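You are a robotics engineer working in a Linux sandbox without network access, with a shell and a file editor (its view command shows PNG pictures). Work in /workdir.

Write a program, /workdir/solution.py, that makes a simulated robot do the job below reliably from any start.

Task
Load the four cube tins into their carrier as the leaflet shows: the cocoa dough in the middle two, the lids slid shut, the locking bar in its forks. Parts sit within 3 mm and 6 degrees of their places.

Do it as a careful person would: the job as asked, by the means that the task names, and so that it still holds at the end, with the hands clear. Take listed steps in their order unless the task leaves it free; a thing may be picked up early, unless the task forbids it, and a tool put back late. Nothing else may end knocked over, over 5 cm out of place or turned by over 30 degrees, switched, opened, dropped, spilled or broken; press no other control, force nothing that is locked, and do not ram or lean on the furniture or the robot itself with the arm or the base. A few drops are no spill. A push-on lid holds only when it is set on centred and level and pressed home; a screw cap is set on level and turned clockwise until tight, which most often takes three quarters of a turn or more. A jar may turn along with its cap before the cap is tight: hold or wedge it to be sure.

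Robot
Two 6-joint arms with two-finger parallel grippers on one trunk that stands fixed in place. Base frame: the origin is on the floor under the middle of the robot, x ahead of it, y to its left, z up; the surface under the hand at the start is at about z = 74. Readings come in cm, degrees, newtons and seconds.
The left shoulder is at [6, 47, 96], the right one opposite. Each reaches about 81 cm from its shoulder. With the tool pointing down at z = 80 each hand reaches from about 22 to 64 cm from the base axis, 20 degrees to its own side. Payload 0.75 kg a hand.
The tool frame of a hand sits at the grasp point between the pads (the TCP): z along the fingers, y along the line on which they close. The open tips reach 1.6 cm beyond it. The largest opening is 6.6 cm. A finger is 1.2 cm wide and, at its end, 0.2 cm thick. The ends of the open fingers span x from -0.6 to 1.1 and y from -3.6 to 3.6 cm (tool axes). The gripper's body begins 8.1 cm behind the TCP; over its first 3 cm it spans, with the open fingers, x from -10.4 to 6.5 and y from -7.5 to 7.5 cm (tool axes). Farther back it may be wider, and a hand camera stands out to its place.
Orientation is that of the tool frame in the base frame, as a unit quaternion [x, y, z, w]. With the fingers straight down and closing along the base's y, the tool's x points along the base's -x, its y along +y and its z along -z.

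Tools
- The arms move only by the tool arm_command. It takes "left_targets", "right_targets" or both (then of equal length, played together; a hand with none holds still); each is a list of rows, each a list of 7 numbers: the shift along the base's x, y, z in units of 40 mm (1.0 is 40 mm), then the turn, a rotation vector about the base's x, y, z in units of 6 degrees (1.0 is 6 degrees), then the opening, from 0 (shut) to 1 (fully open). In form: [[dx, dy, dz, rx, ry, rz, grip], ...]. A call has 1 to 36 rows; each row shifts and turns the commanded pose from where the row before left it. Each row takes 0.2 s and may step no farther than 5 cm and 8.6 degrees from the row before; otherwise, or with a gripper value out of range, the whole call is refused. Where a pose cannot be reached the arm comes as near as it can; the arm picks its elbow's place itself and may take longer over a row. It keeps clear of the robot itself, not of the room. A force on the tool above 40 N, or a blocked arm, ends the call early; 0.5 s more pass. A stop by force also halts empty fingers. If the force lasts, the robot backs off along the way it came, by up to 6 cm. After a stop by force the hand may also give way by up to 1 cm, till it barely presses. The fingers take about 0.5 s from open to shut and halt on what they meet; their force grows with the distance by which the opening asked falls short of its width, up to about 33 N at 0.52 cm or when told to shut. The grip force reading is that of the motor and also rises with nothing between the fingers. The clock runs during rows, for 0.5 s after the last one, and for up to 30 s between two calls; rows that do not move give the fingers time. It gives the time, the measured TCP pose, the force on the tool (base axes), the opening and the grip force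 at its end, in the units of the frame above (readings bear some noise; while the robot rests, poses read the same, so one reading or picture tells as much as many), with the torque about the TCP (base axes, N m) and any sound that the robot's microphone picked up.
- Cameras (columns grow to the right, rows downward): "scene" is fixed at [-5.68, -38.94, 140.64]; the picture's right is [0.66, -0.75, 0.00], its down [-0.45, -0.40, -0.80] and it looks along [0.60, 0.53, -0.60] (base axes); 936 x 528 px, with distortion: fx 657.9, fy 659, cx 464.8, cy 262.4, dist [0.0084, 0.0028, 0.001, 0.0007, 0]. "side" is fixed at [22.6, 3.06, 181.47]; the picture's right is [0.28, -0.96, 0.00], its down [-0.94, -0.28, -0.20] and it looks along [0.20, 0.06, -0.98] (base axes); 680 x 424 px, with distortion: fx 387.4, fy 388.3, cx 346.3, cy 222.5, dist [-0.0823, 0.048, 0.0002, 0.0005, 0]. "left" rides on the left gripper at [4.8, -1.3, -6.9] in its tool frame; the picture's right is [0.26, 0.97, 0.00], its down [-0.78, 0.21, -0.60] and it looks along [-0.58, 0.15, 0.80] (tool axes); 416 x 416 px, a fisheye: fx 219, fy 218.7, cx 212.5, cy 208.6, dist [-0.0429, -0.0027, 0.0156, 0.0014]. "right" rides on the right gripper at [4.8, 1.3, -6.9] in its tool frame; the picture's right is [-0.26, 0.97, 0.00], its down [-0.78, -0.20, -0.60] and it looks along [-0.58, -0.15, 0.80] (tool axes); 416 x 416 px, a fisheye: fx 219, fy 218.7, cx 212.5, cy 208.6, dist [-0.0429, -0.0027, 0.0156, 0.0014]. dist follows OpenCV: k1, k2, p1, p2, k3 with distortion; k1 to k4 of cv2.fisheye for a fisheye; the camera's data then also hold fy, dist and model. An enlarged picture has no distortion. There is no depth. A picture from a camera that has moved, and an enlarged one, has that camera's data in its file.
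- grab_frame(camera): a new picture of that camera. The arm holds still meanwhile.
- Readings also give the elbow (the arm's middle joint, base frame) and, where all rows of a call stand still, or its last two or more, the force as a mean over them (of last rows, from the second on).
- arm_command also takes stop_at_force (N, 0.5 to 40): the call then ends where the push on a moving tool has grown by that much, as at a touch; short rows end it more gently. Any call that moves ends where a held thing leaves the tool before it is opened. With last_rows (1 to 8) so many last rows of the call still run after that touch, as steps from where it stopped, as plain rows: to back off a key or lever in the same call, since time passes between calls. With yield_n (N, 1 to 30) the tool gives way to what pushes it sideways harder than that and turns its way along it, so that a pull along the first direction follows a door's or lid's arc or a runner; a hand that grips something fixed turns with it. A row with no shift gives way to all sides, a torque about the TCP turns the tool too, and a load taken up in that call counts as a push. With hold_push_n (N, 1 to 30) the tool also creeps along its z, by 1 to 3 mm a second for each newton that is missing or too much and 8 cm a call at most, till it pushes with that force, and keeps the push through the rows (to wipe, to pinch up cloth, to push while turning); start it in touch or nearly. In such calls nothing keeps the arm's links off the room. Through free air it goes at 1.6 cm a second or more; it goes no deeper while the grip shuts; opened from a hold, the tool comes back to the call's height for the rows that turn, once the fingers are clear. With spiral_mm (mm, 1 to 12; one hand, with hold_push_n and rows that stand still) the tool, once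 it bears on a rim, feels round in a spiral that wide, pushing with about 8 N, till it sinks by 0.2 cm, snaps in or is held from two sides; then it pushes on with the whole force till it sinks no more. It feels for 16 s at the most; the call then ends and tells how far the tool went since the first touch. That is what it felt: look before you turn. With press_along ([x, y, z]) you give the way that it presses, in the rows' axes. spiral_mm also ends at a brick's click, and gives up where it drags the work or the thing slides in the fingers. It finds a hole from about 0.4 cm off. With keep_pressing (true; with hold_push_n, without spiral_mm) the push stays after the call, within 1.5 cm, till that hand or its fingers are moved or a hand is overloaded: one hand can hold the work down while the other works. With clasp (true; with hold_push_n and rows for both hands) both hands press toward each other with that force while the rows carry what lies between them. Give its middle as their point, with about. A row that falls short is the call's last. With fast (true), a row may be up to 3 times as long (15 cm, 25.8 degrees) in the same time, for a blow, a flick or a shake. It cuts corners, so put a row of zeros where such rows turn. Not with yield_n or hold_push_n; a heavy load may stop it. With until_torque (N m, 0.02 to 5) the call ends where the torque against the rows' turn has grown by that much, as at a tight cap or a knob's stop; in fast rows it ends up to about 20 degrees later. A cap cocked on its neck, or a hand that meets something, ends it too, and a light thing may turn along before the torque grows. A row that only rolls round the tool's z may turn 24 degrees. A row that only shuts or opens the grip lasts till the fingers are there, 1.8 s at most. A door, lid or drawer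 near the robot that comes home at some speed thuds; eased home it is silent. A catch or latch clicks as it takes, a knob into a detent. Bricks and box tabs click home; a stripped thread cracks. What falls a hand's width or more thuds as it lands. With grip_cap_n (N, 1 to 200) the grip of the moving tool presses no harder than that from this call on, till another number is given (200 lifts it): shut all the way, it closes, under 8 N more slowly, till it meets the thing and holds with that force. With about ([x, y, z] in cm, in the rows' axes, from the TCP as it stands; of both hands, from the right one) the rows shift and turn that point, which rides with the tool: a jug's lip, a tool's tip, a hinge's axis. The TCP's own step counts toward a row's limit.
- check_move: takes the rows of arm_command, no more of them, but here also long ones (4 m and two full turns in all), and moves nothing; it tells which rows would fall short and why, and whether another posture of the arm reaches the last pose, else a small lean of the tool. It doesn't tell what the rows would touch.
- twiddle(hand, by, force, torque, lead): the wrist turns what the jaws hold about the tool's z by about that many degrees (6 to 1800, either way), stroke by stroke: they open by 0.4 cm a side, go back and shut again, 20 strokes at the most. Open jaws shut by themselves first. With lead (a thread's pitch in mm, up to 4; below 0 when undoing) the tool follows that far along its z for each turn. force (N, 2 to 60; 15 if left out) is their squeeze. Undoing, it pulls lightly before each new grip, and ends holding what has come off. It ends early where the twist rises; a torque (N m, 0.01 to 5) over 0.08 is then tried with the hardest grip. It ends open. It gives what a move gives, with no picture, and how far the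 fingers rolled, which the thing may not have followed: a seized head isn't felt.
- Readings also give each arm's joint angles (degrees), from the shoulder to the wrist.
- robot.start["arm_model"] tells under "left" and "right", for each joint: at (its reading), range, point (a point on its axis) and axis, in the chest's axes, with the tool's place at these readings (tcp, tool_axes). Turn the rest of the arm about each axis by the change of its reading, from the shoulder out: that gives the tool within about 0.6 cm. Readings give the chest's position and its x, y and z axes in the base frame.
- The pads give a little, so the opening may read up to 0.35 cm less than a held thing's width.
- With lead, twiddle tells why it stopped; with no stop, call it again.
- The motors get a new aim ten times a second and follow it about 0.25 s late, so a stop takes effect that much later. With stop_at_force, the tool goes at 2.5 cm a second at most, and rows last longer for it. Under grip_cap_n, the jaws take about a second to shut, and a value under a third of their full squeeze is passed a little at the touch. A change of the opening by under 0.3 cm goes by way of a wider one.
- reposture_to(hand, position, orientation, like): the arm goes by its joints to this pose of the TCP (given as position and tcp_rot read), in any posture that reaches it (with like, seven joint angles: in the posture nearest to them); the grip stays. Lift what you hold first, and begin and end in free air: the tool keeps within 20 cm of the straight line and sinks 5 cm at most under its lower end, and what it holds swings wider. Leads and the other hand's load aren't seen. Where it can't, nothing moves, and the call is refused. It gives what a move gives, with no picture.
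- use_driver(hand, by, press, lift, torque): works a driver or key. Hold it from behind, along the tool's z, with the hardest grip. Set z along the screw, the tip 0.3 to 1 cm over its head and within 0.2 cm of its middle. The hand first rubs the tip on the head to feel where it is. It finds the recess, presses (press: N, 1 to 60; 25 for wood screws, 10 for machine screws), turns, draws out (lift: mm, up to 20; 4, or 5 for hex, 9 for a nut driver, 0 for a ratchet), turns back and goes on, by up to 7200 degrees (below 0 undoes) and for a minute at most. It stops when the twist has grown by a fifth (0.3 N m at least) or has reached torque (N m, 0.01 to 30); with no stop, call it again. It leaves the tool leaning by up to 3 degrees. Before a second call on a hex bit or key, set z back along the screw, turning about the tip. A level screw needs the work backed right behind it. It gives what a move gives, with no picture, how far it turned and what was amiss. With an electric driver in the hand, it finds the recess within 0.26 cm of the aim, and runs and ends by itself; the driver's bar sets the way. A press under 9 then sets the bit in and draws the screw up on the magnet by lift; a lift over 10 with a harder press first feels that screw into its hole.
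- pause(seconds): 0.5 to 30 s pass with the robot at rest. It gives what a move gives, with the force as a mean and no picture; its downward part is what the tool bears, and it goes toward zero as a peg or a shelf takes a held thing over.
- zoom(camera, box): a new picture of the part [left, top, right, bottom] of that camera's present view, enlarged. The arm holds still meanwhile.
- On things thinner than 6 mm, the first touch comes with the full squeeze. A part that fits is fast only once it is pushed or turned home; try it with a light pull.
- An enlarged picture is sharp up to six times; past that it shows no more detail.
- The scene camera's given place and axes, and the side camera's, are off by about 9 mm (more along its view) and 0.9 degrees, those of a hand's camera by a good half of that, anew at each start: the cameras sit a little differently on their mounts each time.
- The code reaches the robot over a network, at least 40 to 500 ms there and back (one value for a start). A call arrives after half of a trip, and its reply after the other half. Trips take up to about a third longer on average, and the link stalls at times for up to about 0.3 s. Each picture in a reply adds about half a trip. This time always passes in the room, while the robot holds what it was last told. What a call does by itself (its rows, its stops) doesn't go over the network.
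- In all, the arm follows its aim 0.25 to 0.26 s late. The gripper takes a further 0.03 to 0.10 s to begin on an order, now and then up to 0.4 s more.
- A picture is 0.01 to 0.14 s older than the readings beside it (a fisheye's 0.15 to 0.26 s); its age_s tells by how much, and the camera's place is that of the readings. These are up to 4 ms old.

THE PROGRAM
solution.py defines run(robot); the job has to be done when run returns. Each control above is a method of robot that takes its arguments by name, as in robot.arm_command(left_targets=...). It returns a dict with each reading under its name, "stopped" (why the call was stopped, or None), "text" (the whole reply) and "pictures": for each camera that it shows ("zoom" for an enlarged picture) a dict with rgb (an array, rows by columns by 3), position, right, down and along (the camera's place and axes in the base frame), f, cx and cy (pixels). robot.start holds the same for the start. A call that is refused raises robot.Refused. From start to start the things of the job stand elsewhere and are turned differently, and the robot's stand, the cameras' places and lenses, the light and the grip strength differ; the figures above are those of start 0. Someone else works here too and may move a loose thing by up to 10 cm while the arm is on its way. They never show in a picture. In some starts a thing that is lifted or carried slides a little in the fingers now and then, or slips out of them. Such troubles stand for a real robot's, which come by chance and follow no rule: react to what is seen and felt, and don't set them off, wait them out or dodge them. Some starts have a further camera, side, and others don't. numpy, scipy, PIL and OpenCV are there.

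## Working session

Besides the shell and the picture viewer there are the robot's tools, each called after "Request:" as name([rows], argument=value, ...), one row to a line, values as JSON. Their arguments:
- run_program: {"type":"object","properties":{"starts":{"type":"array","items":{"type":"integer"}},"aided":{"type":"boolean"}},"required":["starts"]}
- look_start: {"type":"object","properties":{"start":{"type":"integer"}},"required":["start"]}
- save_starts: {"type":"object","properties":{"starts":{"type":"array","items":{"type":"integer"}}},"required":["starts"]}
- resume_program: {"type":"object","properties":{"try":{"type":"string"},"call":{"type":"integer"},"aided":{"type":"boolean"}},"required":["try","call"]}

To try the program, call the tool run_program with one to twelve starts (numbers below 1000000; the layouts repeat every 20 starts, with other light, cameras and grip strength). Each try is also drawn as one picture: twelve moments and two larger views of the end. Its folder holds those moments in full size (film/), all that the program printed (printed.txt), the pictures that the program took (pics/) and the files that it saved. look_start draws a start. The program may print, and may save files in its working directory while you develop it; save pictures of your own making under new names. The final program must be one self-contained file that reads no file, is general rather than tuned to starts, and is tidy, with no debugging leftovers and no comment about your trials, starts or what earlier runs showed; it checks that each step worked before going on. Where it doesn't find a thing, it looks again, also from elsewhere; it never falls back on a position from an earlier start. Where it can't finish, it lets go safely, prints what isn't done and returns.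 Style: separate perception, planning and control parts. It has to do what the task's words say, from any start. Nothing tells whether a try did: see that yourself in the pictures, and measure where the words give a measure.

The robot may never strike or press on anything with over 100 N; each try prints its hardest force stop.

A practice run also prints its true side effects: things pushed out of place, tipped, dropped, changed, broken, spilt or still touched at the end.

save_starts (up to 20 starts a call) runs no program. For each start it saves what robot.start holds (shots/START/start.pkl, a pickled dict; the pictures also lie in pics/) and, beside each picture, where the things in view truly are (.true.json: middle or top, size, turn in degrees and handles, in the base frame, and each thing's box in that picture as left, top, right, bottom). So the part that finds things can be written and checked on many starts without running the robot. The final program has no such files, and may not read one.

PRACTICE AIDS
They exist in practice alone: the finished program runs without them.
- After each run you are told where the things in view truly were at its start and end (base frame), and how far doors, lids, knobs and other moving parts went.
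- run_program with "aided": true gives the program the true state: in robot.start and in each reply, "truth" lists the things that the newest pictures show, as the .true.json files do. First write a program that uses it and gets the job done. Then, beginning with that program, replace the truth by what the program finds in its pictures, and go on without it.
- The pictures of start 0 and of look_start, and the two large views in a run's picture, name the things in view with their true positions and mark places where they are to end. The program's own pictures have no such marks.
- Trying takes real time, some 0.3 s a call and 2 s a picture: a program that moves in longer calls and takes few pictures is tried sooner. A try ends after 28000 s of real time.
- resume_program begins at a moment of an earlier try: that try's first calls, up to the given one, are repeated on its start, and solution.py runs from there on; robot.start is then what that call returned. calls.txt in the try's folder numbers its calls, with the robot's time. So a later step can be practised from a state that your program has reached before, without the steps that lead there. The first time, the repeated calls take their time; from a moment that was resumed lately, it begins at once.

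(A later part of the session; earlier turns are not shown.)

Request:
run_program(starts=[5200,5201,5202,5203,5204,5205,5206,5207,5208,5209,5213,5217])

```text
start 5200: the program ran to its end; ended at 1068 s after 589 calls; force stops 0; side effects: none; picture: runs/064_start5200/film.png
truly, at the start (base frame, cm): tin carrier middle [60.7, 17.5, 77.2], turned -86.0 degrees; cube tin middle [43.7, 40.1, 76.7], turned -114.0 degrees; frozen plain dough roll middle [47.2, 25.8, 76.4], turned -85.0 degrees; sliding lid middle [42.2, -5.7, 75.4], turned -110.0 degrees; cube tin middle [47.6, 48.8, 76.7], turned -84.0 degrees; frozen cocoa dough roll middle [48.5, 11.8, 76.4], turned -15.0 degrees; sliding lid middle [40.8, -15.8, 75.4], turned -113.0 degrees; cube tin middle [54.4, 40.8, 76.7], turned -92.0 degrees; frozen cocoa dough roll middle [49.1, 4.8, 76.4], turned 55.0 degrees; sliding lid middle [64.9, -8.4, 75.4], turned -103.0 degrees; cube tin middle [57.4, 54.0, 76.7], turned -98.0 degrees; frozen plain dough roll middle [47.9, 18.8, 76.4], turned 125.0 degrees; sliding lid middle [53.2, -9.7, 75.4], turned -67.0 degrees; locking bar middle [68.6, 20.2, 74.8], turned -88.0 degrees; dough tray middle [48.2, 15.3, 74.4], turned -85.0 degrees; valve cage middle [46.5, -28.5, 75.5], turned -90.0 degrees
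truly, at the end (base frame, cm): tin carrier middle [58.9, 18.8, 77.2], turned -92.0 degrees; cube tin middle [59.3, 14.9, 77.1], turned -91.0 degrees; frozen plain dough roll middle [59.2, 7.4, 76.7], turned -111.0 degrees; sliding lid middle [59.0, 7.3, 80.5], turned -92.0 degrees; cube tin middle [59.6, 22.5, 77.1], turned -91.0 degrees; frozen cocoa dough roll middle [59.3, 14.8, 76.7], turned -40.0 degrees; sliding lid middle [59.2, 14.9, 80.5], turned -91.0 degrees; cube tin middle [59.1, 7.3, 77.1], turned -92.0 degrees; frozen cocoa dough roll middle [59.6, 22.5, 76.7], turned 55.0 degrees; sliding lid middle [59.7, 30.1, 80.5], turned -92.0 degrees; cube tin middle [59.8, 30.1, 77.1], turned -92.0 degrees; frozen plain dough roll middle [59.8, 30.1, 76.7], turned 98.0 degrees; sliding lid middle [59.4, 22.5, 80.5], turned -90.0 degrees; locking bar middle [55.7, 19.0, 79.2], turned -92.0 degrees; valve cage middle [46.5, -28.5, 75.5], turned -90.0 degrees; filling spout middle [45.9, -40.7, 76.7], turned -90.0 degrees
Done: the tins are filled, shut and locked in their carrier.

start 5201: the program ran to its end; ended at 1067 s after 597 calls; force stops 0; side effects: none; picture: runs/064_start5201/film.png
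truly, at the start (base frame, cm): tin carrier middle [58.7, 17.0, 77.2], turned -93.0 degrees; cube tin middle [40.3, 35.2, 76.7], turned -90.0 degrees; frozen plain dough roll middle [42.8, 25.5, 76.4], turned -90.0 degrees; sliding lid middle [42.9, -5.4, 75.4], turned -99.0 degrees; cube tin middle [34.2, 43.2, 76.7], turned -86.0 degrees; frozen cocoa dough roll middle [42.7, 11.5, 76.4], turned -20.0 degrees; sliding lid middle [33.4, -7.4, 75.4], turned -86.0 degrees; cube tin middle [59.3, 39.2, 76.7], turned -90.0 degrees; frozen cocoa dough roll middle [42.7, 4.5, 76.4], turned 50.0 degrees; sliding lid middle [54.0, -6.4, 75.4], turned -81.0 degrees; cube tin middle [47.9, 43.5, 76.7], turned -99.0 degrees; frozen plain dough roll middle [42.8, 18.5, 76.4], turned 120.0 degrees; sliding lid middle [65.7, -15.7, 75.4], turned -87.0 degrees; locking bar middle [69.1, 15.1, 74.8], turned -85.0 degrees; dough tray middle [42.8, 15.0, 74.4], turned -90.0 degrees; valve cage middle [46.5, -28.5, 75.5], turned -90.0 degrees
truly, at the end (base frame, cm): tin carrier middle [59.0, 17.0, 77.2], turned -93.0 degrees; cube tin middle [59.8, 20.7, 77.1], turned -93.0 degrees; sliding lid middle [59.2, 13.1, 80.5], turned -93.0 degrees; cube tin middle [59.3, 13.1, 77.1], turned -93.0 degrees; frozen cocoa dough roll middle [59.3, 13.1, 76.7], turned -49.0 degrees; sliding lid middle [58.8, 5.5, 80.5], turned -93.0 degrees; cube tin middle [58.9, 5.5, 77.1], turned -93.0 degrees; frozen cocoa dough roll middle [59.6, 20.7, 76.7], turned 21.0 degrees; sliding lid middle [59.5, 20.7, 80.5], turned -93.0 degrees; cube tin middle [60.2, 28.3, 77.1], turned -93.0 degrees; sliding lid middle [60.1, 28.2, 80.5], turned -93.0 degrees; locking bar middle [55.8, 17.2, 79.2],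 turned -93.0 degrees; valve cage middle [46.5, -28.5, 75.5], turned -90.0 degrees; filling spout middle [45.9, -40.7, 76.7], turned -90.0 degrees; valve ball middle [48.5, -36.1, 75.5], turned -90.0 degrees; hopper lid middle [57.5, -28.2, 75.6], turned -90.0 degrees
Done: the tins are filled, shut and locked in their carrier.

start 5202: the program ran to its end; ended at 1440 s after 828 calls; force stops 0; side effects: none; picture: runs/064_start5202/film.png
truly, at the start (base frame, cm): tin carrier middle [57.6, 17.1, 77.2], turned -98.0 degrees; cube tin middle [43.0, 39.6, 76.7], turned -119.0 degrees; frozen plain dough roll middle [44.8, 29.1, 76.4], turned -97.0 degrees; sliding lid middle [42.1, -1.3, 75.4], turned -93.0 degrees; cube tin middle [39.8, 50.1, 76.7], turned -54.0 degrees; frozen cocoa dough roll middle [43.1, 15.2, 76.4], turned -27.0 degrees; sliding lid middle [38.9, -16.7, 75.4], turned -88.0 degrees; cube tin middle [65.0, 45.0, 76.7], turned -110.0 degrees; frozen cocoa dough roll middle [42.2, 8.3, 76.4], turned 43.0 degrees; sliding lid middle [54.0, -6.7, 75.4], turned -98.0 degrees; cube tin middle [56.2, 44.0, 76.7], turned -88.0 degrees; frozen plain dough roll middle [43.9, 22.1, 76.4], turned 113.0 degrees; sliding lid middle [65.7, -14.7, 75.4], turned -112.0 degrees; locking bar middle [71.0, 22.9, 74.8], turned -95.0 degrees; dough tray middle [43.5, 18.7, 74.4], turned -97.0 degrees; valve cage middle [46.5, -28.5, 75.5], turned -90.0 degrees
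truly, at the end (base frame, cm): tin carrier middle [57.8, 17.0, 77.2], turned -97.0 degrees; cube tin middle [58.0, 13.1, 77.1], turned -97.0 degrees; sliding lid middle [56.9, 5.5, 80.5], turned -97.0 degrees; cube tin middle [57.0, 5.5, 77.1], turned -97.0 degrees; frozen cocoa dough roll middle [57.9, 13.2, 76.7], turned -60.0 degrees; sliding lid middle [57.9, 13.0, 80.5], turned -97.0 degrees; cube tin middle [59.8, 28.1, 77.1], turned -97.0 degrees; frozen cocoa dough roll middle [58.9, 20.8, 76.7], turned 10.0 degrees; sliding lid middle [58.7, 20.7, 80.5], turned -99.0 degrees; cube tin middle [58.9, 20.7, 77.1], turned -98.0 degrees; frozen plain dough roll middle [59.7, 28.2, 76.7], turned 81.0 degrees; sliding lid middle [59.7, 28.1, 80.5], turned -97.0 degrees; locking bar middle [54.7, 17.4, 79.2], turned -97.0 degrees; valve cage middle [46.5, -28.5, 75.5], turned -90.0 degrees; filling spout middle [45.9, -40.7, 76.7], turned -90.0 degrees; valve ball middle [48.5, -36.1, 75.5], turned -90.0 degrees
Setback: the bar does not go into its forks.
Done: the tins are filled, shut and locked in their carrier.

start 5203: the program ran to its end; ended at 1353 s after 719 calls; force stops 0; side effects: none; picture: runs/064_start5203/film.png
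truly, at the start (base frame, cm): tin carrier middle [60.1, 17.8, 77.2], turned -92.0 degrees; cube tin middle [42.3, 39.4, 76.7], turned -87.0 degrees; frozen plain dough roll middle [44.5, 29.6, 76.4], turned -91.0 degrees; sliding lid middle [46.5, -6.1, 75.4], turned -94.0 degrees; cube tin middle [42.9, 52.2, 76.7], turned -97.0 degrees; frozen cocoa dough roll middle [44.3, 15.6, 76.4], turned -21.0 degrees; sliding lid middle [41.6, -16.0, 75.4], turned -57.0 degrees; cube tin middle [65.0, 44.5, 76.7], turned -75.0 degrees; frozen cocoa dough roll middle [44.2, 8.6, 76.4], turned 49.0 degrees; sliding lid middle [59.7, -6.0, 75.4], turned -120.0 degrees; cube tin middle [62.3, 53.9, 76.7], turned -90.0 degrees; frozen plain dough roll middle [44.4, 22.6, 76.4], turned 119.0 degrees; sliding lid middle [55.6, -17.4, 75.4], turned -112.0 degrees; locking bar middle [68.3, 19.8, 74.8], turned -87.0 degrees; dough tray middle [44.3, 19.1, 74.4], turned -91.0 degrees; valve cage middle [46.5, -28.5, 75.5], turned -90.0 degrees
truly, at the end (base frame, cm): tin carrier middle [59.7, 17.8, 77.2], turned -94.0 degrees; cube tin middle [60.0, 13.9, 77.1], turned -94.0 degrees; frozen plain dough roll middle [59.4, 6.4, 76.7], turned -95.0 degrees; sliding lid middle [59.3, 6.4, 80.5], turned -94.0 degrees; cube tin middle [60.6, 21.5, 77.1], turned -94.0 degrees; frozen cocoa dough roll middle [60.0, 13.9, 76.7], turned -51.0 degrees; sliding lid middle [59.9, 13.8, 80.5], turned -94.0 degrees; cube tin middle [59.5, 6.3, 77.1], turned -94.0 degrees; frozen cocoa dough roll middle [60.4, 21.5, 76.7], turned 15.0 degrees; sliding lid middle [60.4, 21.5, 80.5], turned -92.0 degrees; cube tin middle [61.1, 29.1, 77.1], turned -94.0 degrees; frozen plain dough roll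 middle [61.1, 29.0, 76.7], turned 90.0 degrees; sliding lid middle [61.0, 29.1, 80.5], turned -94.0 degrees; locking bar middle [56.5, 18.0, 79.2], turned -94.0 degrees; valve cage middle [46.5, -28.5, 75.5], turned -90.0 degrees; filling spout middle [45.9, -40.7, 76.7], turned -90.0 degrees
Setback: the tin is not where it was.
Setback: stopped in row 11 (left hand): the held thing left the tool; the commanded pose is now the measured one.
Setback: the lid slipped out of the fingers.
Done: the tins are filled, shut and locked in their carrier.

start 5204: the program ran to its end; ended at 1719 s after 839 calls; force stops 0; side effects: none; picture: runs/064_start5204/film.png
truly, at the start (base frame, cm): tin carrier middle [62.6, 16.8, 77.2], turned -89.0 degrees; cube tin middle [41.7, 39.1, 76.7], turned -106.0 degrees; frozen plain dough roll middle [49.0, 27.9, 76.4], turned -110.0 degrees; sliding lid middle [45.8, -5.2, 75.4], turned -119.0 degrees; cube tin middle [40.5, 50.9, 76.7], turned -123.0 degrees; frozen cocoa dough roll middle [44.3, 14.7, 76.4], turned -40.0 degrees; sliding lid middle [46.4, -16.0, 75.4], turned -68.0 degrees; cube tin middle [50.6, 39.2, 76.7], turned -88.0 degrees; frozen cocoa dough roll middle [41.9, 8.1, 76.4], turned 30.0 degrees; sliding lid middle [58.0, -5.7, 75.4], turned -94.0 degrees; cube tin middle [64.7, 48.3, 76.7], turned -54.0 degrees; frozen plain dough roll middle [46.6, 21.3, 76.4], turned 100.0 degrees; sliding lid middle [62.8, -16.8, 75.4], turned -113.0 degrees; locking bar middle [69.8, 24.3, 74.8], turned -88.0 degrees; dough tray middle [45.4, 18.0, 74.4], turned -110.0 degrees; valve cage middle [46.5, -28.5, 75.5], turned -90.0 degrees
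truly, at the end (base frame, cm): tin carrier middle [60.3, 17.8, 77.2], turned -97.0 degrees; cube tin middle [60.4, 13.9, 77.1], turned -97.0 degrees; frozen plain dough roll middle [59.6, 6.4, 76.7], turned 56.0 degrees; sliding lid middle [59.4, 6.3, 80.5], turned -97.0 degrees; cube tin middle [59.5, 6.3, 77.1], turned -97.0 degrees; frozen cocoa dough roll middle [60.3, 13.9, 76.7], turned -72.0 degrees; sliding lid middle [61.2, 21.4, 80.5], turned -95.0 degrees; cube tin middle [61.3, 21.4, 77.1], turned -97.0 degrees; frozen cocoa dough roll middle [61.4, 21.3, 76.7], turned -2.0 degrees; sliding lid middle [60.3, 13.8, 80.5], turned -97.0 degrees; cube tin middle [62.2, 29.0, 77.1], turned -97.0 degrees; sliding lid middle [62.1, 28.9, 80.5], turned -97.0 degrees; locking bar middle [57.1, 18.2, 79.2], turned -97.0 degrees; valve cage middle [46.5, -28.5, 75.5], turned -90.0 degrees; filling spout middle [45.9, -40.7, 76.7], turned -90.0 degrees; valve ball middle [48.5, -36.1, 75.5], turned -90.0 degrees
Setback: the tin is not where it was.
Setback: stopped in row 23 (left hand): the held thing left the tool; the commanded pose is now the measured one.
Setback: the plain roll slipped out of the fingers.
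Done: the tins are filled, shut and locked in their carrier.

start 5205: the program ran to its end; ended at 1080 s after 591 calls; force stops 0; side effects: none; picture: runs/064_start5205/film.png
truly, at the start (base frame, cm): tin carrier middle [59.2, 16.5, 77.2], turned -88.0 degrees; cube tin middle [41.3, 41.2, 76.7], turned -85.0 degrees; frozen plain dough roll middle [45.9, 31.0, 76.4], turned -95.0 degrees; sliding lid middle [44.7, -1.8, 75.4], turned -110.0 degrees; cube tin middle [41.8, 50.7, 76.7], turned -101.0 degrees; frozen cocoa dough roll middle [44.7, 17.0, 76.4], turned -25.0 degrees; sliding lid middle [42.9, -13.9, 75.4], turned -69.0 degrees; cube tin middle [57.2, 40.7, 76.7], turned -74.0 degrees; frozen cocoa dough roll middle [44.1, 10.1, 76.4], turned 45.0 degrees; sliding lid middle [55.8, -6.4, 75.4], turned -91.0 degrees; cube tin middle [60.5, 51.6, 76.7], turned -115.0 degrees; frozen plain dough roll middle [45.3, 24.0, 76.4], turned 115.0 degrees; sliding lid middle [55.3, -16.6, 75.4], turned -59.0 degrees; locking bar middle [67.8, 12.0, 74.8], turned -90.0 degrees; dough tray middle [45.0, 20.5, 74.4], turned -95.0 degrees; valve cage middle [46.5, -28.5, 75.5], turned -90.0 degrees
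truly, at the end (base frame, cm): tin carrier middle [55.6, 15.1, 77.2], turned -93.0 degrees; cube tin middle [56.0, 11.2, 77.1], turned -93.0 degrees; frozen plain dough roll middle [55.5, 3.6, 76.7], turned -99.0 degrees; sliding lid middle [55.4, 3.5, 80.5], turned -93.0 degrees; cube tin middle [56.5, 18.8, 77.1], turned -93.0 degrees; frozen cocoa dough roll middle [56.0, 11.2, 76.7], turned -53.0 degrees; sliding lid middle [55.9, 11.1, 80.5], turned -93.0 degrees; cube tin middle [55.5, 3.6, 77.1], turned -93.0 degrees; frozen cocoa dough roll middle [56.4, 18.8, 76.7], turned 16.0 degrees; sliding lid middle [56.3, 18.9, 80.5], turned -93.0 degrees; cube tin middle [56.8, 26.4, 77.1], turned -93.0 degrees; frozen plain dough roll middle [56.7, 26.5, 76.7], turned 87.0 degrees; sliding lid middle [56.7, 26.4, 80.5], turned -94.0 degrees; locking bar middle [52.4, 15.3, 79.2], turned -93.0 degrees; valve cage middle [46.5, -28.5, 75.5], turned -90.0 degrees; filling spout middle [45.9, -40.7, 76.7], turned -90.0 degrees
Done: the tins are filled, shut and locked in their carrier.

start 5206: the program ran to its end; ended at 1251 s after 678 calls; force stops 0; side effects: none; picture: runs/064_start5206/film.png
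truly, at the start (base frame, cm): tin carrier middle [61.1, 16.8, 77.2], turned -93.0 degrees; cube tin middle [35.4, 30.6, 76.7], turned -89.0 degrees; frozen plain dough roll middle [46.4, 25.4, 76.4], turned -96.0 degrees; sliding lid middle [41.1, -6.2, 75.4], turned -95.0 degrees; cube tin middle [48.5, 42.4, 76.7], turned -93.0 degrees; frozen cocoa dough roll middle [45.0, 11.5, 76.4], turned -26.0 degrees; sliding lid middle [39.5, -15.6, 75.4], turned -101.0 degrees; cube tin middle [61.3, 39.1, 76.7], turned -92.0 degrees; frozen cocoa dough roll middle [44.3, 4.5, 76.4], turned 44.0 degrees; sliding lid middle [52.7, -6.9, 75.4], turned -94.0 degrees; cube tin middle [64.1, 54.3, 76.7], turned -76.0 degrees; frozen plain dough roll middle [45.7, 18.4, 76.4], turned 114.0 degrees; sliding lid middle [66.4, -17.2, 75.4], turned -105.0 degrees; locking bar middle [69.5, 14.4, 74.8], turned -87.0 degrees; dough tray middle [45.3, 14.9, 74.4], turned -96.0 degrees; valve cage middle [46.5, -28.5, 75.5], turned -90.0 degrees
truly, at the end (base frame, cm): tin carrier middle [59.8, 17.2, 77.2], turned -97.0 degrees; cube tin middle [58.9, 5.8, 77.1], turned -97.0 degrees; frozen plain dough roll middle [58.8, 5.7, 76.7], turned -102.0 degrees; sliding lid middle [58.8, 5.7, 80.5], turned -97.0 degrees; cube tin middle [60.0, 13.3, 77.1], turned -97.0 degrees; frozen cocoa dough roll middle [59.8, 13.3, 76.7], turned -58.0 degrees; sliding lid middle [59.8, 13.2, 80.5], turned -97.0 degrees; cube tin middle [61.8, 28.4, 77.1], turned 173.0 degrees; frozen cocoa dough roll middle [60.8, 20.9, 76.7], turned 13.0 degrees; sliding lid middle [60.7, 20.9, 80.5], turned -95.0 degrees; cube tin middle [60.9, 20.9, 77.1], turned -97.0 degrees; frozen plain dough roll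 middle [61.9, 28.4, 76.7], turned 85.0 degrees; sliding lid middle [61.7, 28.3, 80.5], turned -97.0 degrees; locking bar middle [56.7, 17.7, 79.2], turned -97.0 degrees; valve cage middle [46.5, -28.5, 75.5], turned -90.0 degrees; filling spout middle [45.9, -40.7, 76.7], turned -90.0 degrees
Done: the tins are filled, shut and locked in their carrier.

start 5207: the program ran to its end; ended at 1210 s after 627 calls; force stops 0; side effects: none; picture: runs/064_start5207/film.png
truly, at the start (base frame, cm): tin carrier middle [62.2, 17.7, 77.2], turned -89.0 degrees; cube tin middle [48.3, 39.2, 76.7], turned -101.0 degrees; frozen plain dough roll middle [40.2, 30.0, 76.4], turned -92.0 degrees; sliding lid middle [50.5, 3.6, 75.4], turned -106.0 degrees; cube tin middle [38.6, 41.0, 76.7], turned -61.0 degrees; frozen cocoa dough roll middle [39.8, 16.0, 76.4], turned -22.0 degrees; sliding lid middle [46.6, -20.6, 75.4], turned -95.0 degrees; cube tin middle [59.8, 39.6, 76.7], turned -90.0 degrees; frozen cocoa dough roll middle [39.5, 9.0, 76.4], turned 48.0 degrees; sliding lid middle [47.9, -7.1, 75.4], turned -102.0 degrees; cube tin middle [60.0, 50.0, 76.7], turned -116.0 degrees; frozen plain dough roll middle [40.0, 23.0, 76.4], turned 118.0 degrees; sliding lid middle [63.6, -13.4, 75.4], turned -103.0 degrees; locking bar middle [70.5, 17.0, 74.8], turned -90.0 degrees; dough tray middle [39.9, 19.5, 74.4], turned -92.0 degrees; valve cage middle [46.5, -28.5, 75.5], turned -90.0 degrees
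truly, at the end (base frame, cm): tin carrier middle [61.1, 17.9, 77.2], turned -92.0 degrees; cube tin middle [61.5, 14.0, 77.1], turned -92.0 degrees; frozen plain dough roll middle [61.2, 6.5, 76.7], turned -69.0 degrees; sliding lid middle [61.0, 6.4, 80.5], turned -92.0 degrees; cube tin middle [61.2, 6.4, 77.1], turned -92.0 degrees; frozen cocoa dough roll middle [61.5, 14.1, 76.7], turned -50.0 degrees; sliding lid middle [61.7, 21.6, 80.5], turned -92.0 degrees; cube tin middle [62.1, 29.2, 77.1], turned -92.0 degrees; frozen cocoa dough roll middle [61.8, 21.7, 76.7], turned 20.0 degrees; sliding lid middle [61.4, 14.0, 80.5], turned -92.0 degrees; cube tin middle [61.8, 21.6, 77.1], turned -92.0 degrees; frozen plain dough roll middle [62.2, 29.2, 76.7], turned 92.0 degrees; sliding lid middle [62.0, 29.2, 80.5], turned -92.0 degrees; locking bar middle [57.9, 18.1, 79.2], turned -92.0 degrees; valve cage middle [46.5, -28.5, 75.5], turned -90.0 degrees; filling spout middle [45.9, -40.7, 76.7], turned -90.0 degrees
Setback: the tin is not where it was.
Done: the tins are filled, shut and locked in their carrier.

start 5208: the program ran to its end; ended at 1092 s after 610 calls; force stops 0; side effects: none; picture: runs/064_start5208/film.png
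truly, at the start (base frame, cm): tin carrier middle [62.1, 16.4, 77.2], turned -89.0 degrees; cube tin middle [44.4, 40.4, 76.7], turned -82.0 degrees; frozen plain dough roll middle [44.8, 26.6, 76.4], turned -105.0 degrees; sliding lid middle [41.7, -5.4, 75.4], turned -98.0 degrees; cube tin middle [40.2, 51.0, 76.7], turned -118.0 degrees; frozen cocoa dough roll middle [41.2, 13.1, 76.4], turned -35.0 degrees; sliding lid middle [38.3, -15.2, 75.4], turned -66.0 degrees; cube tin middle [59.0, 40.8, 76.7], turned -73.0 degrees; frozen cocoa dough roll middle [39.5, 6.3, 76.4], turned 35.0 degrees; sliding lid middle [66.1, -9.6, 75.4], turned -75.0 degrees; cube tin middle [56.1, 50.0, 76.7], turned -108.0 degrees; frozen plain dough roll middle [43.0, 19.8, 76.4], turned 105.0 degrees; sliding lid middle [57.3, -10.3, 75.4], turned -89.0 degrees; locking bar middle [69.3, 13.2, 74.8], turned -89.0 degrees; dough tray middle [42.1, 16.5, 74.4], turned -105.0 degrees; valve cage middle [46.5, -28.5, 75.5], turned -90.0 degrees
truly, at the end (base frame, cm): tin carrier middle [57.3, 12.1, 77.2], turned -97.0 degrees; cube tin middle [57.4, 8.2, 77.1], turned -97.0 degrees; frozen plain dough roll middle [56.5, 0.6, 76.7], turned -158.0 degrees; sliding lid middle [56.4, 0.6, 80.5], turned -97.0 degrees; cube tin middle [56.5, 0.6, 77.1], turned -97.0 degrees; frozen cocoa dough roll middle [57.4, 8.3, 76.7], turned -68.0 degrees; sliding lid middle [57.3, 8.3, 80.5], turned -97.0 degrees; cube tin middle [59.3, 23.3, 77.1], turned -97.0 degrees; frozen cocoa dough roll middle [58.3, 15.8, 76.7], turned 4.0 degrees; sliding lid middle [59.2, 23.3, 80.5], turned -97.0 degrees; cube tin middle [58.4, 15.7, 77.1], turned -97.0 degrees; frozen plain dough roll middle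 [59.3, 23.3, 76.7], turned 73.0 degrees; sliding lid middle [58.3, 15.7, 80.5], turned -97.0 degrees; locking bar middle [54.1, 12.6, 79.2], turned -97.0 degrees; valve cage middle [46.5, -28.5, 75.5], turned -90.0 degrees; filling spout middle [45.9, -40.7, 76.7], turned -90.0 degrees
Done: the tins are filled, shut and locked in their carrier.

start 5209: the program ran to its end; ended at 1098 s after 595 calls; force stops 0; side effects: none; picture: runs/064_start5209/film.png
truly, at the start (base frame, cm): tin carrier middle [56.8, 17.6, 77.2], turned -97.0 degrees; cube tin middle [46.0, 39.2, 76.7], turned -91.0 degrees; frozen plain dough roll middle [43.6, 29.7, 76.4], turned -100.0 degrees; sliding lid middle [37.3, -2.1, 75.4], turned -92.0 degrees; cube tin middle [47.9, 54.1, 76.7], turned -84.0 degrees; frozen cocoa dough roll middle [41.3, 15.9, 76.4], turned -30.0 degrees; sliding lid middle [38.3, -15.0, 75.4], turned -91.0 degrees; cube tin middle [61.0, 40.6, 76.7], turned -104.0 degrees; frozen cocoa dough roll middle [40.1, 9.0, 76.4], turned 40.0 degrees; sliding lid middle [55.4, -5.2, 75.4], turned -87.0 degrees; cube tin middle [60.0, 53.5, 76.7], turned -122.0 degrees; frozen plain dough roll middle [42.5, 22.8, 76.4], turned 110.0 degrees; sliding lid middle [65.4, -15.5, 75.4], turned -75.0 degrees; locking bar middle [67.4, 18.6, 74.8], turned -93.0 degrees; valve cage middle [46.5, -28.5, 75.5], turned -90.0 degrees; valve ball middle [48.5, -36.1, 75.5], turned -90.0 degrees
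truly, at the end (base frame, cm): tin carrier middle [57.1, 17.5, 77.2], turned -96.0 degrees; cube tin middle [56.4, 6.1, 77.1], turned -96.0 degrees; frozen plain dough roll middle [56.3, 6.1, 76.7], turned -131.0 degrees; sliding lid middle [56.3, 6.1, 80.5], turned -96.0 degrees; cube tin middle [57.2, 13.6, 77.1], turned -96.0 degrees; frozen cocoa dough roll middle [57.2, 13.6, 76.7], turned -61.0 degrees; sliding lid middle [57.1, 13.6, 80.5], turned -96.0 degrees; cube tin middle [58.9, 28.7, 77.1], turned -96.0 degrees; frozen cocoa dough roll middle [58.2, 21.1, 76.7], turned 8.0 degrees; sliding lid middle [58.0, 21.1, 80.5], turned -95.0 degrees; cube tin middle [58.2, 21.1, 77.1], turned -96.0 degrees; frozen plain dough roll middle [59.0, 28.7, 76.7], turned 79.0 degrees; sliding lid middle [58.8, 28.7, 80.5], turned -96.0 degrees; locking bar middle [53.9, 17.9, 79.2], turned -96.0 degrees; valve cage middle [46.5, -28.5, 75.5], turned -90.0 degrees; filling spout middle [45.9, -40.7, 76.7], turned -90.0 degrees
Setback: the tin is not where it was.
Done: the tins are filled, shut and locked in their carrier.

start 5213: the program ran to its end; ended at 1362 s after 685 calls; force stops 0; side effects: none; picture: runs/064_start5213/film.png
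truly, at the start (base frame, cm): tin carrier middle [62.0, 17.1, 77.2], turned -88.0 degrees; cube tin middle [44.6, 38.0, 76.7], turned -63.0 degrees; frozen plain dough roll middle [44.1, 26.2, 76.4], turned -97.0 degrees; sliding lid middle [39.5, -5.9, 75.4], turned -103.0 degrees; cube tin middle [45.6, 48.3, 76.7], turned -74.0 degrees; frozen cocoa dough roll middle [42.4, 12.3, 76.4], turned -27.0 degrees; sliding lid middle [40.4, -15.0, 75.4], turned -92.0 degrees; cube tin middle [64.5, 40.5, 76.7], turned -79.0 degrees; frozen cocoa dough roll middle [41.5, 5.3, 76.4], turned 43.0 degrees; sliding lid middle [51.4, -5.7, 75.4], turned -84.0 degrees; cube tin middle [57.0, 51.4, 76.7], turned -114.0 degrees; frozen plain dough roll middle [43.3, 19.2, 76.4], turned 113.0 degrees; sliding lid middle [66.8, -10.0, 75.4], turned -67.0 degrees; locking bar middle [70.1, 17.5, 74.8], turned -87.0 degrees; dough tray middle [42.8, 15.8, 74.4], turned -97.0 degrees; valve cage middle [46.5, -28.5, 75.5], turned -90.0 degrees
truly, at the end (base frame, cm): tin carrier middle [59.8, 18.1, 77.2], turned -97.0 degrees; cube tin middle [59.0, 6.6, 77.1], turned -97.0 degrees; frozen plain dough roll middle [59.0, 6.7, 76.7], turned -105.0 degrees; sliding lid middle [58.9, 6.6, 80.5], turned -97.0 degrees; cube tin middle [59.9, 14.2, 77.1], turned -97.0 degrees; sliding lid middle [60.7, 21.8, 80.5], turned -96.0 degrees; cube tin middle [61.7, 29.3, 77.1], turned -97.0 degrees; frozen cocoa dough roll middle [60.8, 21.7, 76.7], turned 12.0 degrees; sliding lid middle [59.7, 14.2, 80.5], turned -96.0 degrees; cube tin middle [60.9, 21.7, 77.1], turned -97.0 degrees; sliding lid middle [61.6, 29.3, 80.5], turned -97.0 degrees; locking bar middle [56.7, 18.5, 79.2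], turned -97.0 degrees; valve cage middle [46.5, -28.5, 75.5], turned -90.0 degrees; filling spout middle [45.9, -40.7, 76.7], turned -90.0 degrees; valve ball middle [48.5, -36.1, 75.5], turned -90.0 degrees; hopper lid middle [57.5, -28.2, 75.6], turned -90.0 degrees
Setback: the tin is not where it was.
Done: the tins are filled, shut and locked in their carrier.

start 5217: the program ran to its end; ended at 1380 s after 613 calls; force stops 0; side effects: none; picture: runs/064_start5217/film.png
truly, at the start (base frame, cm): tin carrier middle [61.1, 16.8, 77.2], turned -91.0 degrees; cube tin middle [40.2, 37.5, 76.7], turned -97.0 degrees; frozen plain dough roll middle [44.9, 25.0, 76.4], turned -106.0 degrees; sliding lid middle [43.2, -5.6, 75.4], turned -81.0 degrees; cube tin middle [44.3, 51.8, 76.7], turned -68.0 degrees; frozen cocoa dough roll middle [41.1, 11.5, 76.4], turned -36.0 degrees; sliding lid middle [45.6, -18.2, 75.4], turned -105.0 degrees; cube tin middle [64.8, 40.2, 76.7], turned -90.0 degrees; frozen cocoa dough roll middle [39.2, 4.8, 76.4], turned 34.0 degrees; sliding lid middle [63.2, -5.6, 75.4], turned -90.0 degrees; cube tin middle [62.0, 48.8, 76.7], turned -84.0 degrees; frozen plain dough roll middle [43.0, 18.3, 76.4], turned 104.0 degrees; sliding lid middle [67.3, -18.5, 75.4], turned -92.0 degrees; locking bar middle [71.3, 26.2, 74.8], turned -89.0 degrees; dough tray middle [42.1, 14.9, 74.4], turned -106.0 degrees; valve cage middle [46.5, -28.5, 75.5], turned -90.0 degrees
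truly, at the end (base frame, cm): tin carrier middle [59.7, 17.6, 77.2], turned -96.0 degrees; cube tin middle [59.8, 13.7, 77.1], turned -96.0 degrees; frozen plain dough roll middle [58.8, 6.2, 76.7], turned -112.0 degrees; sliding lid middle [58.9, 6.1, 80.5], turned -96.0 degrees; cube tin middle [60.7, 21.3, 77.1], turned -96.0 degrees; frozen cocoa dough roll middle [59.6, 13.8, 76.7], turned -66.0 degrees; sliding lid middle [59.7, 13.7, 80.5], turned -96.0 degrees; cube tin middle [61.4, 28.8, 77.1], turned -96.0 degrees; frozen cocoa dough roll middle [60.7, 21.2, 76.7], turned 2.0 degrees; sliding lid middle [60.5, 21.3, 80.5], turned -94.0 degrees; cube tin middle [59.0, 6.2, 77.1], turned -96.0 degrees; frozen plain dough roll middle [61.3, 28.9, 76.7], turned 74.0 degrees; sliding lid middle [61.3, 28.8, 80.5], turned -96.0 degrees; locking bar middle [56.5, 18.0, 79.2], turned -96.0 degrees; valve cage middle [46.5, -28.5, 75.5], turned -90.0 degrees; filling spout middle [45.9, -40.7, 76.7], turned -90.0 degrees
Done: the tins are filled, shut and locked in their carrier.
```

```bash
cd /workdir && cp solution.py /tmp/cur.py && cat build.sh && ./build.sh final && cmp solution.py /tmp/cur.py && echo same && wc -l solution.py && python3 -m py_compile solution.py && grep -n "open(\|truth\|pickle\|imwrite\|\.save(" solution.py; ls; ls src; ls -d */ | head -80
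```

```text
#!/bin/bash
# build.sh LAST RESUME FIRST
cd /workdir; cat src/*.py > solution.py
if [ "$1" != final ]; then printf "\nLAST=${1:-99}\nRESUME='/workdir/runs/$2'\nFIRST=${3:-0}\nMORE=${MORE:-1300}\nINJECT=dict(${INJ:-most=0})\n" >> solution.py; cat hook.py >> solution.py; fi
python3 -c "exec(open('solution.py').read())"
same
2242 solution.py
1420:    def is_open(place):
__pycache__
build.sh
dev.py
dr
e1.py
ed.py
err_031_start12.pkl
err_031_start15.pkl
err_031_start16.pkl
err_031_start9.pkl
exp7.py
exp8.py
exp9.py
fin
hook.py
lg
lib.py
m_new.txt
m_old.txt
mont.py
o0.txt
o1.txt
old
pics
runs
sb
shapefit.py
shots
sm
solution.py
src
src_028
src_032
src_038
src_041
src_046
src_049
src_054
src_060
src_064
start0
survey.pkl
sv
t10.py
t11.py
t12.py
t13.py
t14.py
t15.py
t16.py
t17.py
t18.py
t20.py
t21.py
t22.py
t23.py
t24.py
t25.py
t26.py
t27.py
t28.py
t29.py
t30.py
t31.py
t32.py
t33.py
t34.py
t35.py
t36.py
t40.py
t41.py
t42.py
t43.py
t44.py
t45.py
t46.py
t47.py
t50.py
t51.py
t52.py
t53.py
t54.py
t55.py
t56.py
t57.py
t58.py
t60.py
t61.py
t62.py
t63.py
t64.py
t65.py
t66.py
t67.py
t68.py
t69.py
t70.py
t71.py
t72.py
t73.py
t74.py
t75.py
t76.py
t77.py
t78.py
t79.py
t80.py
t81.py
t82.py
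t83.py
t84.py
t85.py
t86.py
t87.py
t88.py
t89.py
tp.py
tr.py
v.py
a_geom.py
b1_shape.py
b2_parts.py
b3_sight.py
b4_survey.py
c_plan.py
d1_arm.py
d2_hand.py
e_job.py
__pycache__/
old/
pics/
runs/
shots/
src/
src_028/
src_032/
src_038/
src_041/
src_046/
src_049/
src_054/
src_060/
src_064/
start0/
sv/
```

```bash
cd /workdir && ls runs | tail -30; for d in runs/064*; do echo $d; tail -n 2 $d/calls.txt; done; ls runs/061* runs/062* runs/063* | head -60
```

```text
056_start4105
058_start4105
059_start4105
060_start4110
060_start4111
060_start4112
060_start4113
060_start4114
060_start4115
060_start4116
060_start4117
060_start4118
060_start4119
060_start4125
060_start4128
061_start4117
062_start4115
063_start4128
064_start5200
064_start5201
064_start5202
064_start5203
064_start5204
064_start5205
064_start5206
064_start5207
064_start5208
064_start5209
064_start5213
064_start5217
runs/064_start5200
588 1066.2 s arm_command
589 1068.0 s arm_command
runs/064_start5201
596 1065.8 s arm_command
597 1067.3 s arm_command
runs/064_start5202
827 1438.1 s arm_command
828 1440.4 s arm_command
runs/064_start5203
718 1351.2 s arm_command
719 1352.6 s arm_command
runs/064_start5204
838 1717.0 s arm_command
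839 1718.6 s arm_command
runs/064_start5205
590 1078.5 s arm_command
591 1080.4 s arm_command
runs/064_start5206
677 1249.3 s arm_command
678 1250.8 s arm_command
runs/064_start5207
626 1207.2 s arm_command
627 1209.5 s arm_command
runs/064_start5208
609 1089.6 s arm_command
610 1091.9 s arm_command
runs/064_start5209
594 1095.3 s arm_command
595 1097.5 s arm_command
runs/064_start5213
684 1359.9 s arm_command
685 1361.9 s arm_command
runs/064_start5217
612 1377.5 s arm_command
613 1379.3 s arm_command
runs/061_start4117:
calls.txt
film
film.png
pics
printed.txt
solution.py

runs/062_start4115:
calls.txt
film
film.png
pics
printed.txt
solution.py

runs/063_start4128:
calls.txt
film
film.png
pics
printed.txt
solution.py
```

```bash
cd /workdir && for d in runs/061* runs/062* runs/063*; do echo == $d; head -c 1800 $d/printed.txt; done; cat src/e_job.py | tail -150
```

```text
== runs/061_start4117
side [59.7, 13.9, 77.1] [('cocoa', [59.8, 13.9, 76.7], 0, None)]
side [60.5, 21.4, 77.1] [('cocoa', [60.4, 21.5, 76.7], 0, None)]
side [61.4, 28.9, 77.1] [('plain', [61.2, 29.1, 76.7], 0, None)]
side [58.9, 6.3, 77.1] [('plain', [58.8, 6.3, 76.7], 0, None)]
scene [59.7, 13.9, 77.1] [('cocoa', [59.8, 13.9, 76.7], 0, None)]
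scene [60.5, 21.4, 77.1] [('cocoa', [60.4, 21.5, 76.7], 0, None)]
scene [61.4, 28.9, 77.1] [('plain', [61.2, 29.1, 76.7], 0, None)]
scene [58.9, 6.3, 77.1] [('plain', [58.8, 6.3, 76.7], 0, None)]
== runs/062_start4115
side [58.1, 6.0, 77.1] [('plain', [58.1, 5.9, 76.7], 0, None)]
side [57.4, 13.6, 77.1] [('cocoa', [57.4, 13.7, 76.7], 0, None)]
side [56.2, 28.7, 77.1] [('plain', [56.2, 28.6, 76.7], 0, None)]
side [56.8, 21.1, 77.1] [('cocoa', [56.9, 21.2, 76.7], 0, None)]
scene [58.1, 6.0, 77.1] [('plain', [58.1, 5.9, 76.7], 0, None)]
scene [57.4, 13.6, 77.1] [('cocoa', [57.4, 13.7, 76.7], 0, None)]
scene [56.2, 28.7, 77.1] [('plain', [56.2, 28.6, 76.7], 0, None)]
scene [56.8, 21.1, 77.1] [('cocoa', [56.9, 21.2, 76.7], 0, None)]
== runs/063_start4128
side [53.7, 12.1, 77.1] [('cocoa', [53.7, 12.2, 76.7], 0, None)]
side [52.9, 4.6, 77.1] [('plain', [52.9, 4.5, 76.7], 0, None)]
side [55.5, 27.3, 77.1] [('plain', [55.5, 27.2, 76.7], 0, None)]
side [54.6, 19.7, 77.1] [('cocoa', [54.6, 19.7, 76.7], 0, None)]
scene [53.7, 12.1, 77.1] [('cocoa', [53.7, 12.2, 76.7], 0, None)]
scene [52.9, 4.6, 77.1] [('plain', [52.9, 4.5, 76.7], 0, None)]
scene [55.5, 27.3, 77.1] [('plain', [55.5, 27.2, 76.7], 0, None)]
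scene [54.6, 19.7, 77.1] [('cocoa', [54.6, 19.7, 76.7], 0, None)]
        """Draw a bar that the fingers cannot get round into the open, with their tips pressed on its end."""
        self.left.press_on(bar, spot, rotation)
        bar.put(places[-2])
        bar.sound = self.surveyed = False
        self.left.wipe(np.diff([apply(place, spot) for place in places], axis=0))

    def stand_bar(self, bar, grasp):
        """Set a flat bar on its edge: the left hand turns it halfway, the right one takes it by its faces and goes on."""
        upright = bar_grasp(0, along=apply(grasp.tool, TIP)[1] - 3.3)
        place = choose_bar_place(self.right, self.left, self.world, bar, upright)
        self.left.pick(bar, grasp)
        self.left.travel(HANDOVER @ inverse(self.left.hold))
        self.right.take_from(self.left, upright._replace(tool=BAR_FLIP @ upright.tool))
        place = self.right.picked_at = place @ BAR_FLIP
        self.right.set_down(raised(place, -0.4))
        bar.put(place @ BAR_FLIP)
        self.surveyed = False

    def watch_bar(self):
        """How far the held bar's two ends lie from their places."""
        def seen(swing):
            bar.put(hand.tool @ slipped(hand.hold, [0, 0, 0, 0, swing, 0]))
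            return gauge(bar, [0.3, 0.8, 0.3, 3, 1.5, 1], sights, self.world.parts(bar))

        hand, bar, sights = self.left, self.left.load, self.right.watch(self.left)
        frame, support = seen(0)
        if support < 0.62:
            frame, support = surest(map(seen, range(-24, 25, 4)))
        if support < 0.53 or hand.width < 0.6 * hand.held_width:
            raise Setback("the bar is not seen in the fingers")
        hand.hold = hand.steady_hold = inverse(hand.tool) @ frame
        return apply(inverse(self.world.carrier.frame @ BAR_SEAT) @ frame, BAR_ENDS) - BAR_ENDS

    def steer_bar(self, ends, within=np.inf, learn=0.7):
        """Move the held bar till its ends lie as given, and tell where they are."""
        for attempt in range(6):
            goal = self.left.placing(self.world.carrier.frame @ BAR_SEAT @ bar_between(ends))
            self.left.move(clear_of(goal, 1.4, *self.world.loaded), pace=0.3, learn=learn)
            seen = self.watch_bar()
            if (np.abs(seen - ends) < np.multiply(within, 1 + 0.2 * attempt)).all():
                break
        return seen

    def lock(self, bar, grasp):
        """Bring the bar down behind the lids' tabs, set its right end in against the fork's wall, then its left."""
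        hand, carrier = self.left, self.world.carrier
        self.right.grip(FULL_WIDTH)
        hand.pick(bar, grasp)
        ends = np.array([[-0.7, 0.4, 5.2], [-0.8, 0.4, 6.6]])
        hand.travel(raised(hand.placing(carrier.frame @ BAR_SEAT @ bar_between(ends)), 1.5))
        hand.track(carrier)
        self.watch_bar()
        self.steer_bar(ends, [0.3, 0.4, 1.0])
        ends[:, 2] = 3.0, 4.4
        self.steer_bar(ends, [0.3, 0.3, 0.5])
        for end, levels in enumerate((((2.7, 4.3), (1.2, 2.8)), ((1.0, 2.6), (1.2, 1.2)))):
            for probe in (-0.05, -0.05, -0.3, 0.15, -0.15):
                ends[end, 0], ends[:, 2] = probe, levels[0]
                self.steer_bar(ends, np.roll([[0.15, 0.25, 0.4], [0.4, 0.25, 0.5]], end, 0), 0.7 - 0.3 * end)
                ends[:, 2] = levels[1]
                if self.steer_bar(ends, learn=0)[:end + 1, 2].max() < 1.75:
                    break
            else:
                raise Setback("the bar does not go into its forks")
            ends[:, 1] = -0.2
        self.seat(0.9)

    def preparation(self):
        """The step, if any, that had better come before the carrier is full."""
        hand, world = self.left, self.world
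        origin = [*self.drawn_from, world.carrier.frame][0]
        if not world.loaded and self.tours < 6 and (choice := choose_carrier_place(hand, world, origin)):
            return self.draw_carrier, *choice
        for bar in world.spare(BAR):
            if not bar_waits_well(hand, world, bar, bar.frame):
                if not world.loaded and (grasp := choose_bar_grasp(hand, world, bar)):
                    return self.fetch_bar, bar, grasp
                if len(world.loaded) <= 4 and (choice := choose_tow(hand, world, bar)):
                    return self.tow_bar, bar, *choice
        return None

    def next_step(self):
        """What to do next: a method and its arguments."""
        hand, world = self.left, self.world
        if not self.surveyed:
            return (self.start_afresh,)
        if world.loaded and not world.loaded[-1].sound:
            return self.prove, world.loaded[-1]
        if step := self.preparation():
            return step
        kind, base, seat = self.next_seat()
        for part in world.spare(kind):
            if lies_in(part, base.frame @ seat):
                return world.fit_in, part, base, seat
            if kind is BAR and (grasp := choose_bar_grasp(hand, world, part)):
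                return self.stand_bar if BAR.pitch_of(part.frame) else self.lock, part, grasp
            if kind is BAR and (choice := choose_tow(hand, world, part)):
                return self.tow_bar, part, *choice
        if kind is TIN and (choice := choose_tin(hand, world, base.frame @ seat)):
            return self.load_tin, *choice
        if kind in ROLLS and (choice := choose_roll(hand, world, kind, base)):
            return self.load_roll, *choice
        if kind is LID and (choice := choose_lid(hand, world, base)):
            return self.close_tin, *choice
        for giver in (self.right, hand):
            if kind is LID and (choice := choose_relay(giver, hand, world, base)):
                return self.relay_lid, giver, *choice
        for part in world.spare(kind):
            if choice := choose_turn((hand, self.right), world, part):
                return self.turn_over, part, *choice
        raise Setback(f"there is no {kind.name} that the hands can take")

    def work(self):
        """Take step after step till all parts sit right; gives how many do."""
        done = idle = 0
        while done < len(ORDER) and idle < PATIENCE:
            try:
                step, *arguments = self.next_step()
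                step(*arguments)
            except TROUBLES as setback:
                print(f"Setback: {setback}.")
                self.surveyed = False
            sound = sum(part.sound for part in self.world.loaded)
            done, idle = sound, 0 if sound > done else idle + 1
        return done

    def stand_down(self):
        """Leave the hands empty and clear; a load that cannot be put back is given up."""
        for hand in (self.right, self.left):
            for attempt in range(4):
                try:
                    hand.withdraw()
                    break
                except TROUBLES as setback:
                    print(f"Setback: {setback}.")
                    hand.load = hand.load if attempt < 2 else None


def run(robot):
    job = Job(robot)
    try:
        done = job.work()
    finally:
        job.stand_down()
    if done < len(ORDER):
        print("Not done. Still to go in:", ", ".join(kind.name for kind in ORDER[done:]))
    elif job.jolted:
        print(f"Not done. All parts went in, but {len(job.jolted)} of the lids or their tins no longer sit right.")
    else:
        print("Done: the tins are filled, shut and locked in their carrier.")
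```

```bash
cd /workdir && cat runs/063_start4128/solution.py; cp solution.py /workdir/final_064.py; cmp final_064.py runs/064_start5200/solution.py && echo identical
```

```text
import numpy as np
def run(robot):
    for cam in ("side","scene"):
        try: r=robot.grab_frame(camera=cam)
        except Exception: continue
        for tin in [t for t in r["truth"] if t["name"]=="cube tin"]:
            p=r["pictures"][cam]; q=np.array([p["right"],p["down"],p["along"]])@(np.array(tin["centre"])-p["position"])
            u,v=p["f"]*q[0]/q[2]+p["cx"],p["f"]*q[1]/q[2]+p["cy"]; h=p["f"]*6/q[2]
            z=robot.zoom(camera=cam,box=[int(u-h),int(v-h),int(u+h),int(v+h)]); p=z["pictures"]["zoom"]
            near=[t for t in z["truth"] if np.hypot(*(np.array(t["centre"])-tin["centre"])[:2])<1.5]
            def at(t):
                b=t["box"]; d=np.array([(b[0]+b[2])/2-p["cx"],(b[1]+b[3])/2-p["cy"],p["f"]])@np.array([p["right"],p["down"],p["along"]])
                return (p["position"]+d*({"cube tin":77.06}.get(t["name"],76.66)-p["position"][2])/d[2])[:2]
            t0=[t for t in near if t["name"]=="cube tin"]
            print(cam,tin["centre"],[(t["name"][7:12],t["centre"],t["tilt"],np.round(at(t)-at(t0[0]),2).tolist() if t0 and "box" in t else None) for t in near if "roll" in t["name"]])
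identical
```

```bash
cd /workdir && cp runs/063_start4128/solution.py solution.py
```

```text
(no output)
```

Request:
resume_program(try="064_start5201", call=597, aided=true)

```text
start 5201: the program ran to its end; ended at 1070 s after 10 calls; force stops 0; side effects: none; picture: runs/065_start5201/film.png
truly, at the start (base frame, cm): tin carrier middle [58.7, 17.0, 77.2], turned -93.0 degrees; cube tin middle [40.3, 35.2, 76.7], turned -90.0 degrees; frozen plain dough roll middle [42.8, 25.5, 76.4], turned -90.0 degrees; sliding lid middle [42.9, -5.4, 75.4], turned -99.0 degrees; cube tin middle [34.2, 43.2, 76.7], turned -86.0 degrees; frozen cocoa dough roll middle [42.7, 11.5, 76.4], turned -20.0 degrees; sliding lid middle [33.4, -7.4, 75.4], turned -86.0 degrees; cube tin middle [59.3, 39.2, 76.7], turned -90.0 degrees; frozen cocoa dough roll middle [42.7, 4.5, 76.4], turned 50.0 degrees; sliding lid middle [54.0, -6.4, 75.4], turned -81.0 degrees; cube tin middle [47.9, 43.5, 76.7], turned -99.0 degrees; frozen plain dough roll middle [42.8, 18.5, 76.4], turned 120.0 degrees; sliding lid middle [65.7, -15.7, 75.4], turned -87.0 degrees; locking bar middle [69.1, 15.1, 74.8], turned -85.0 degrees; dough tray middle [42.8, 15.0, 74.4], turned -90.0 degrees; valve cage middle [46.5, -28.5, 75.5], turned -90.0 degrees
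truly, at the end (base frame, cm): tin carrier middle [59.0, 17.0, 77.2], turned -93.0 degrees; cube tin middle [59.8, 20.7, 77.1], turned -93.0 degrees; frozen plain dough roll middle [58.9, 5.5, 76.7], turned -140.0 degrees; sliding lid middle [59.2, 13.1, 80.5], turned -93.0 degrees; cube tin middle [59.3, 13.1, 77.1], turned -93.0 degrees; frozen cocoa dough roll middle [59.3, 13.1, 76.7], turned -49.0 degrees; sliding lid middle [58.8, 5.5, 80.5], turned -93.0 degrees; cube tin middle [58.9, 5.5, 77.1], turned -93.0 degrees; frozen cocoa dough roll middle [59.6, 20.7, 76.7], turned 21.0 degrees; sliding lid middle [59.5, 20.7, 80.5], turned -93.0 degrees; cube tin middle [60.2, 28.3, 77.1], turned -93.0 degrees; frozen plain dough roll middle [60.1, 28.4, 76.7], turned 90.0 degrees; sliding lid middle [60.1, 28.2, 80.5], turned -93.0 degrees; locking bar middle [55.8, 17.2, 79.2], turned -93.0 degrees; valve cage middle [46.5, -28.5, 75.5], turned -90.0 degrees; filling spout middle [45.9, -40.7, 76.7], turned -90.0 degrees
side [59.8, 20.7, 77.1] [('cocoa', [59.6, 20.7, 76.7], 0, None)]
side [59.3, 13.1, 77.1] [('cocoa', [59.3, 13.1, 76.7], 0, None)]
side [58.9, 5.5, 77.1] [('plain', [58.9, 5.5, 76.7], 0, None)]
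side [60.2, 28.3, 77.1] [('plain', [60.1, 28.4, 76.7], 0, None)]
scene [59.8, 20.7, 77.1] [('cocoa', [59.6, 20.7, 76.7], 0, None)]
scene [59.3, 13.1, 77.1] [('cocoa', [59.3, 13.1, 76.7], 0, None)]
scene [58.9, 5.5, 77.1] [('plain', [58.9, 5.5, 76.7], 0, None)]
scene [60.2, 28.3, 77.1] [('plain', [60.1, 28.4, 76.7], 0, None)]
```

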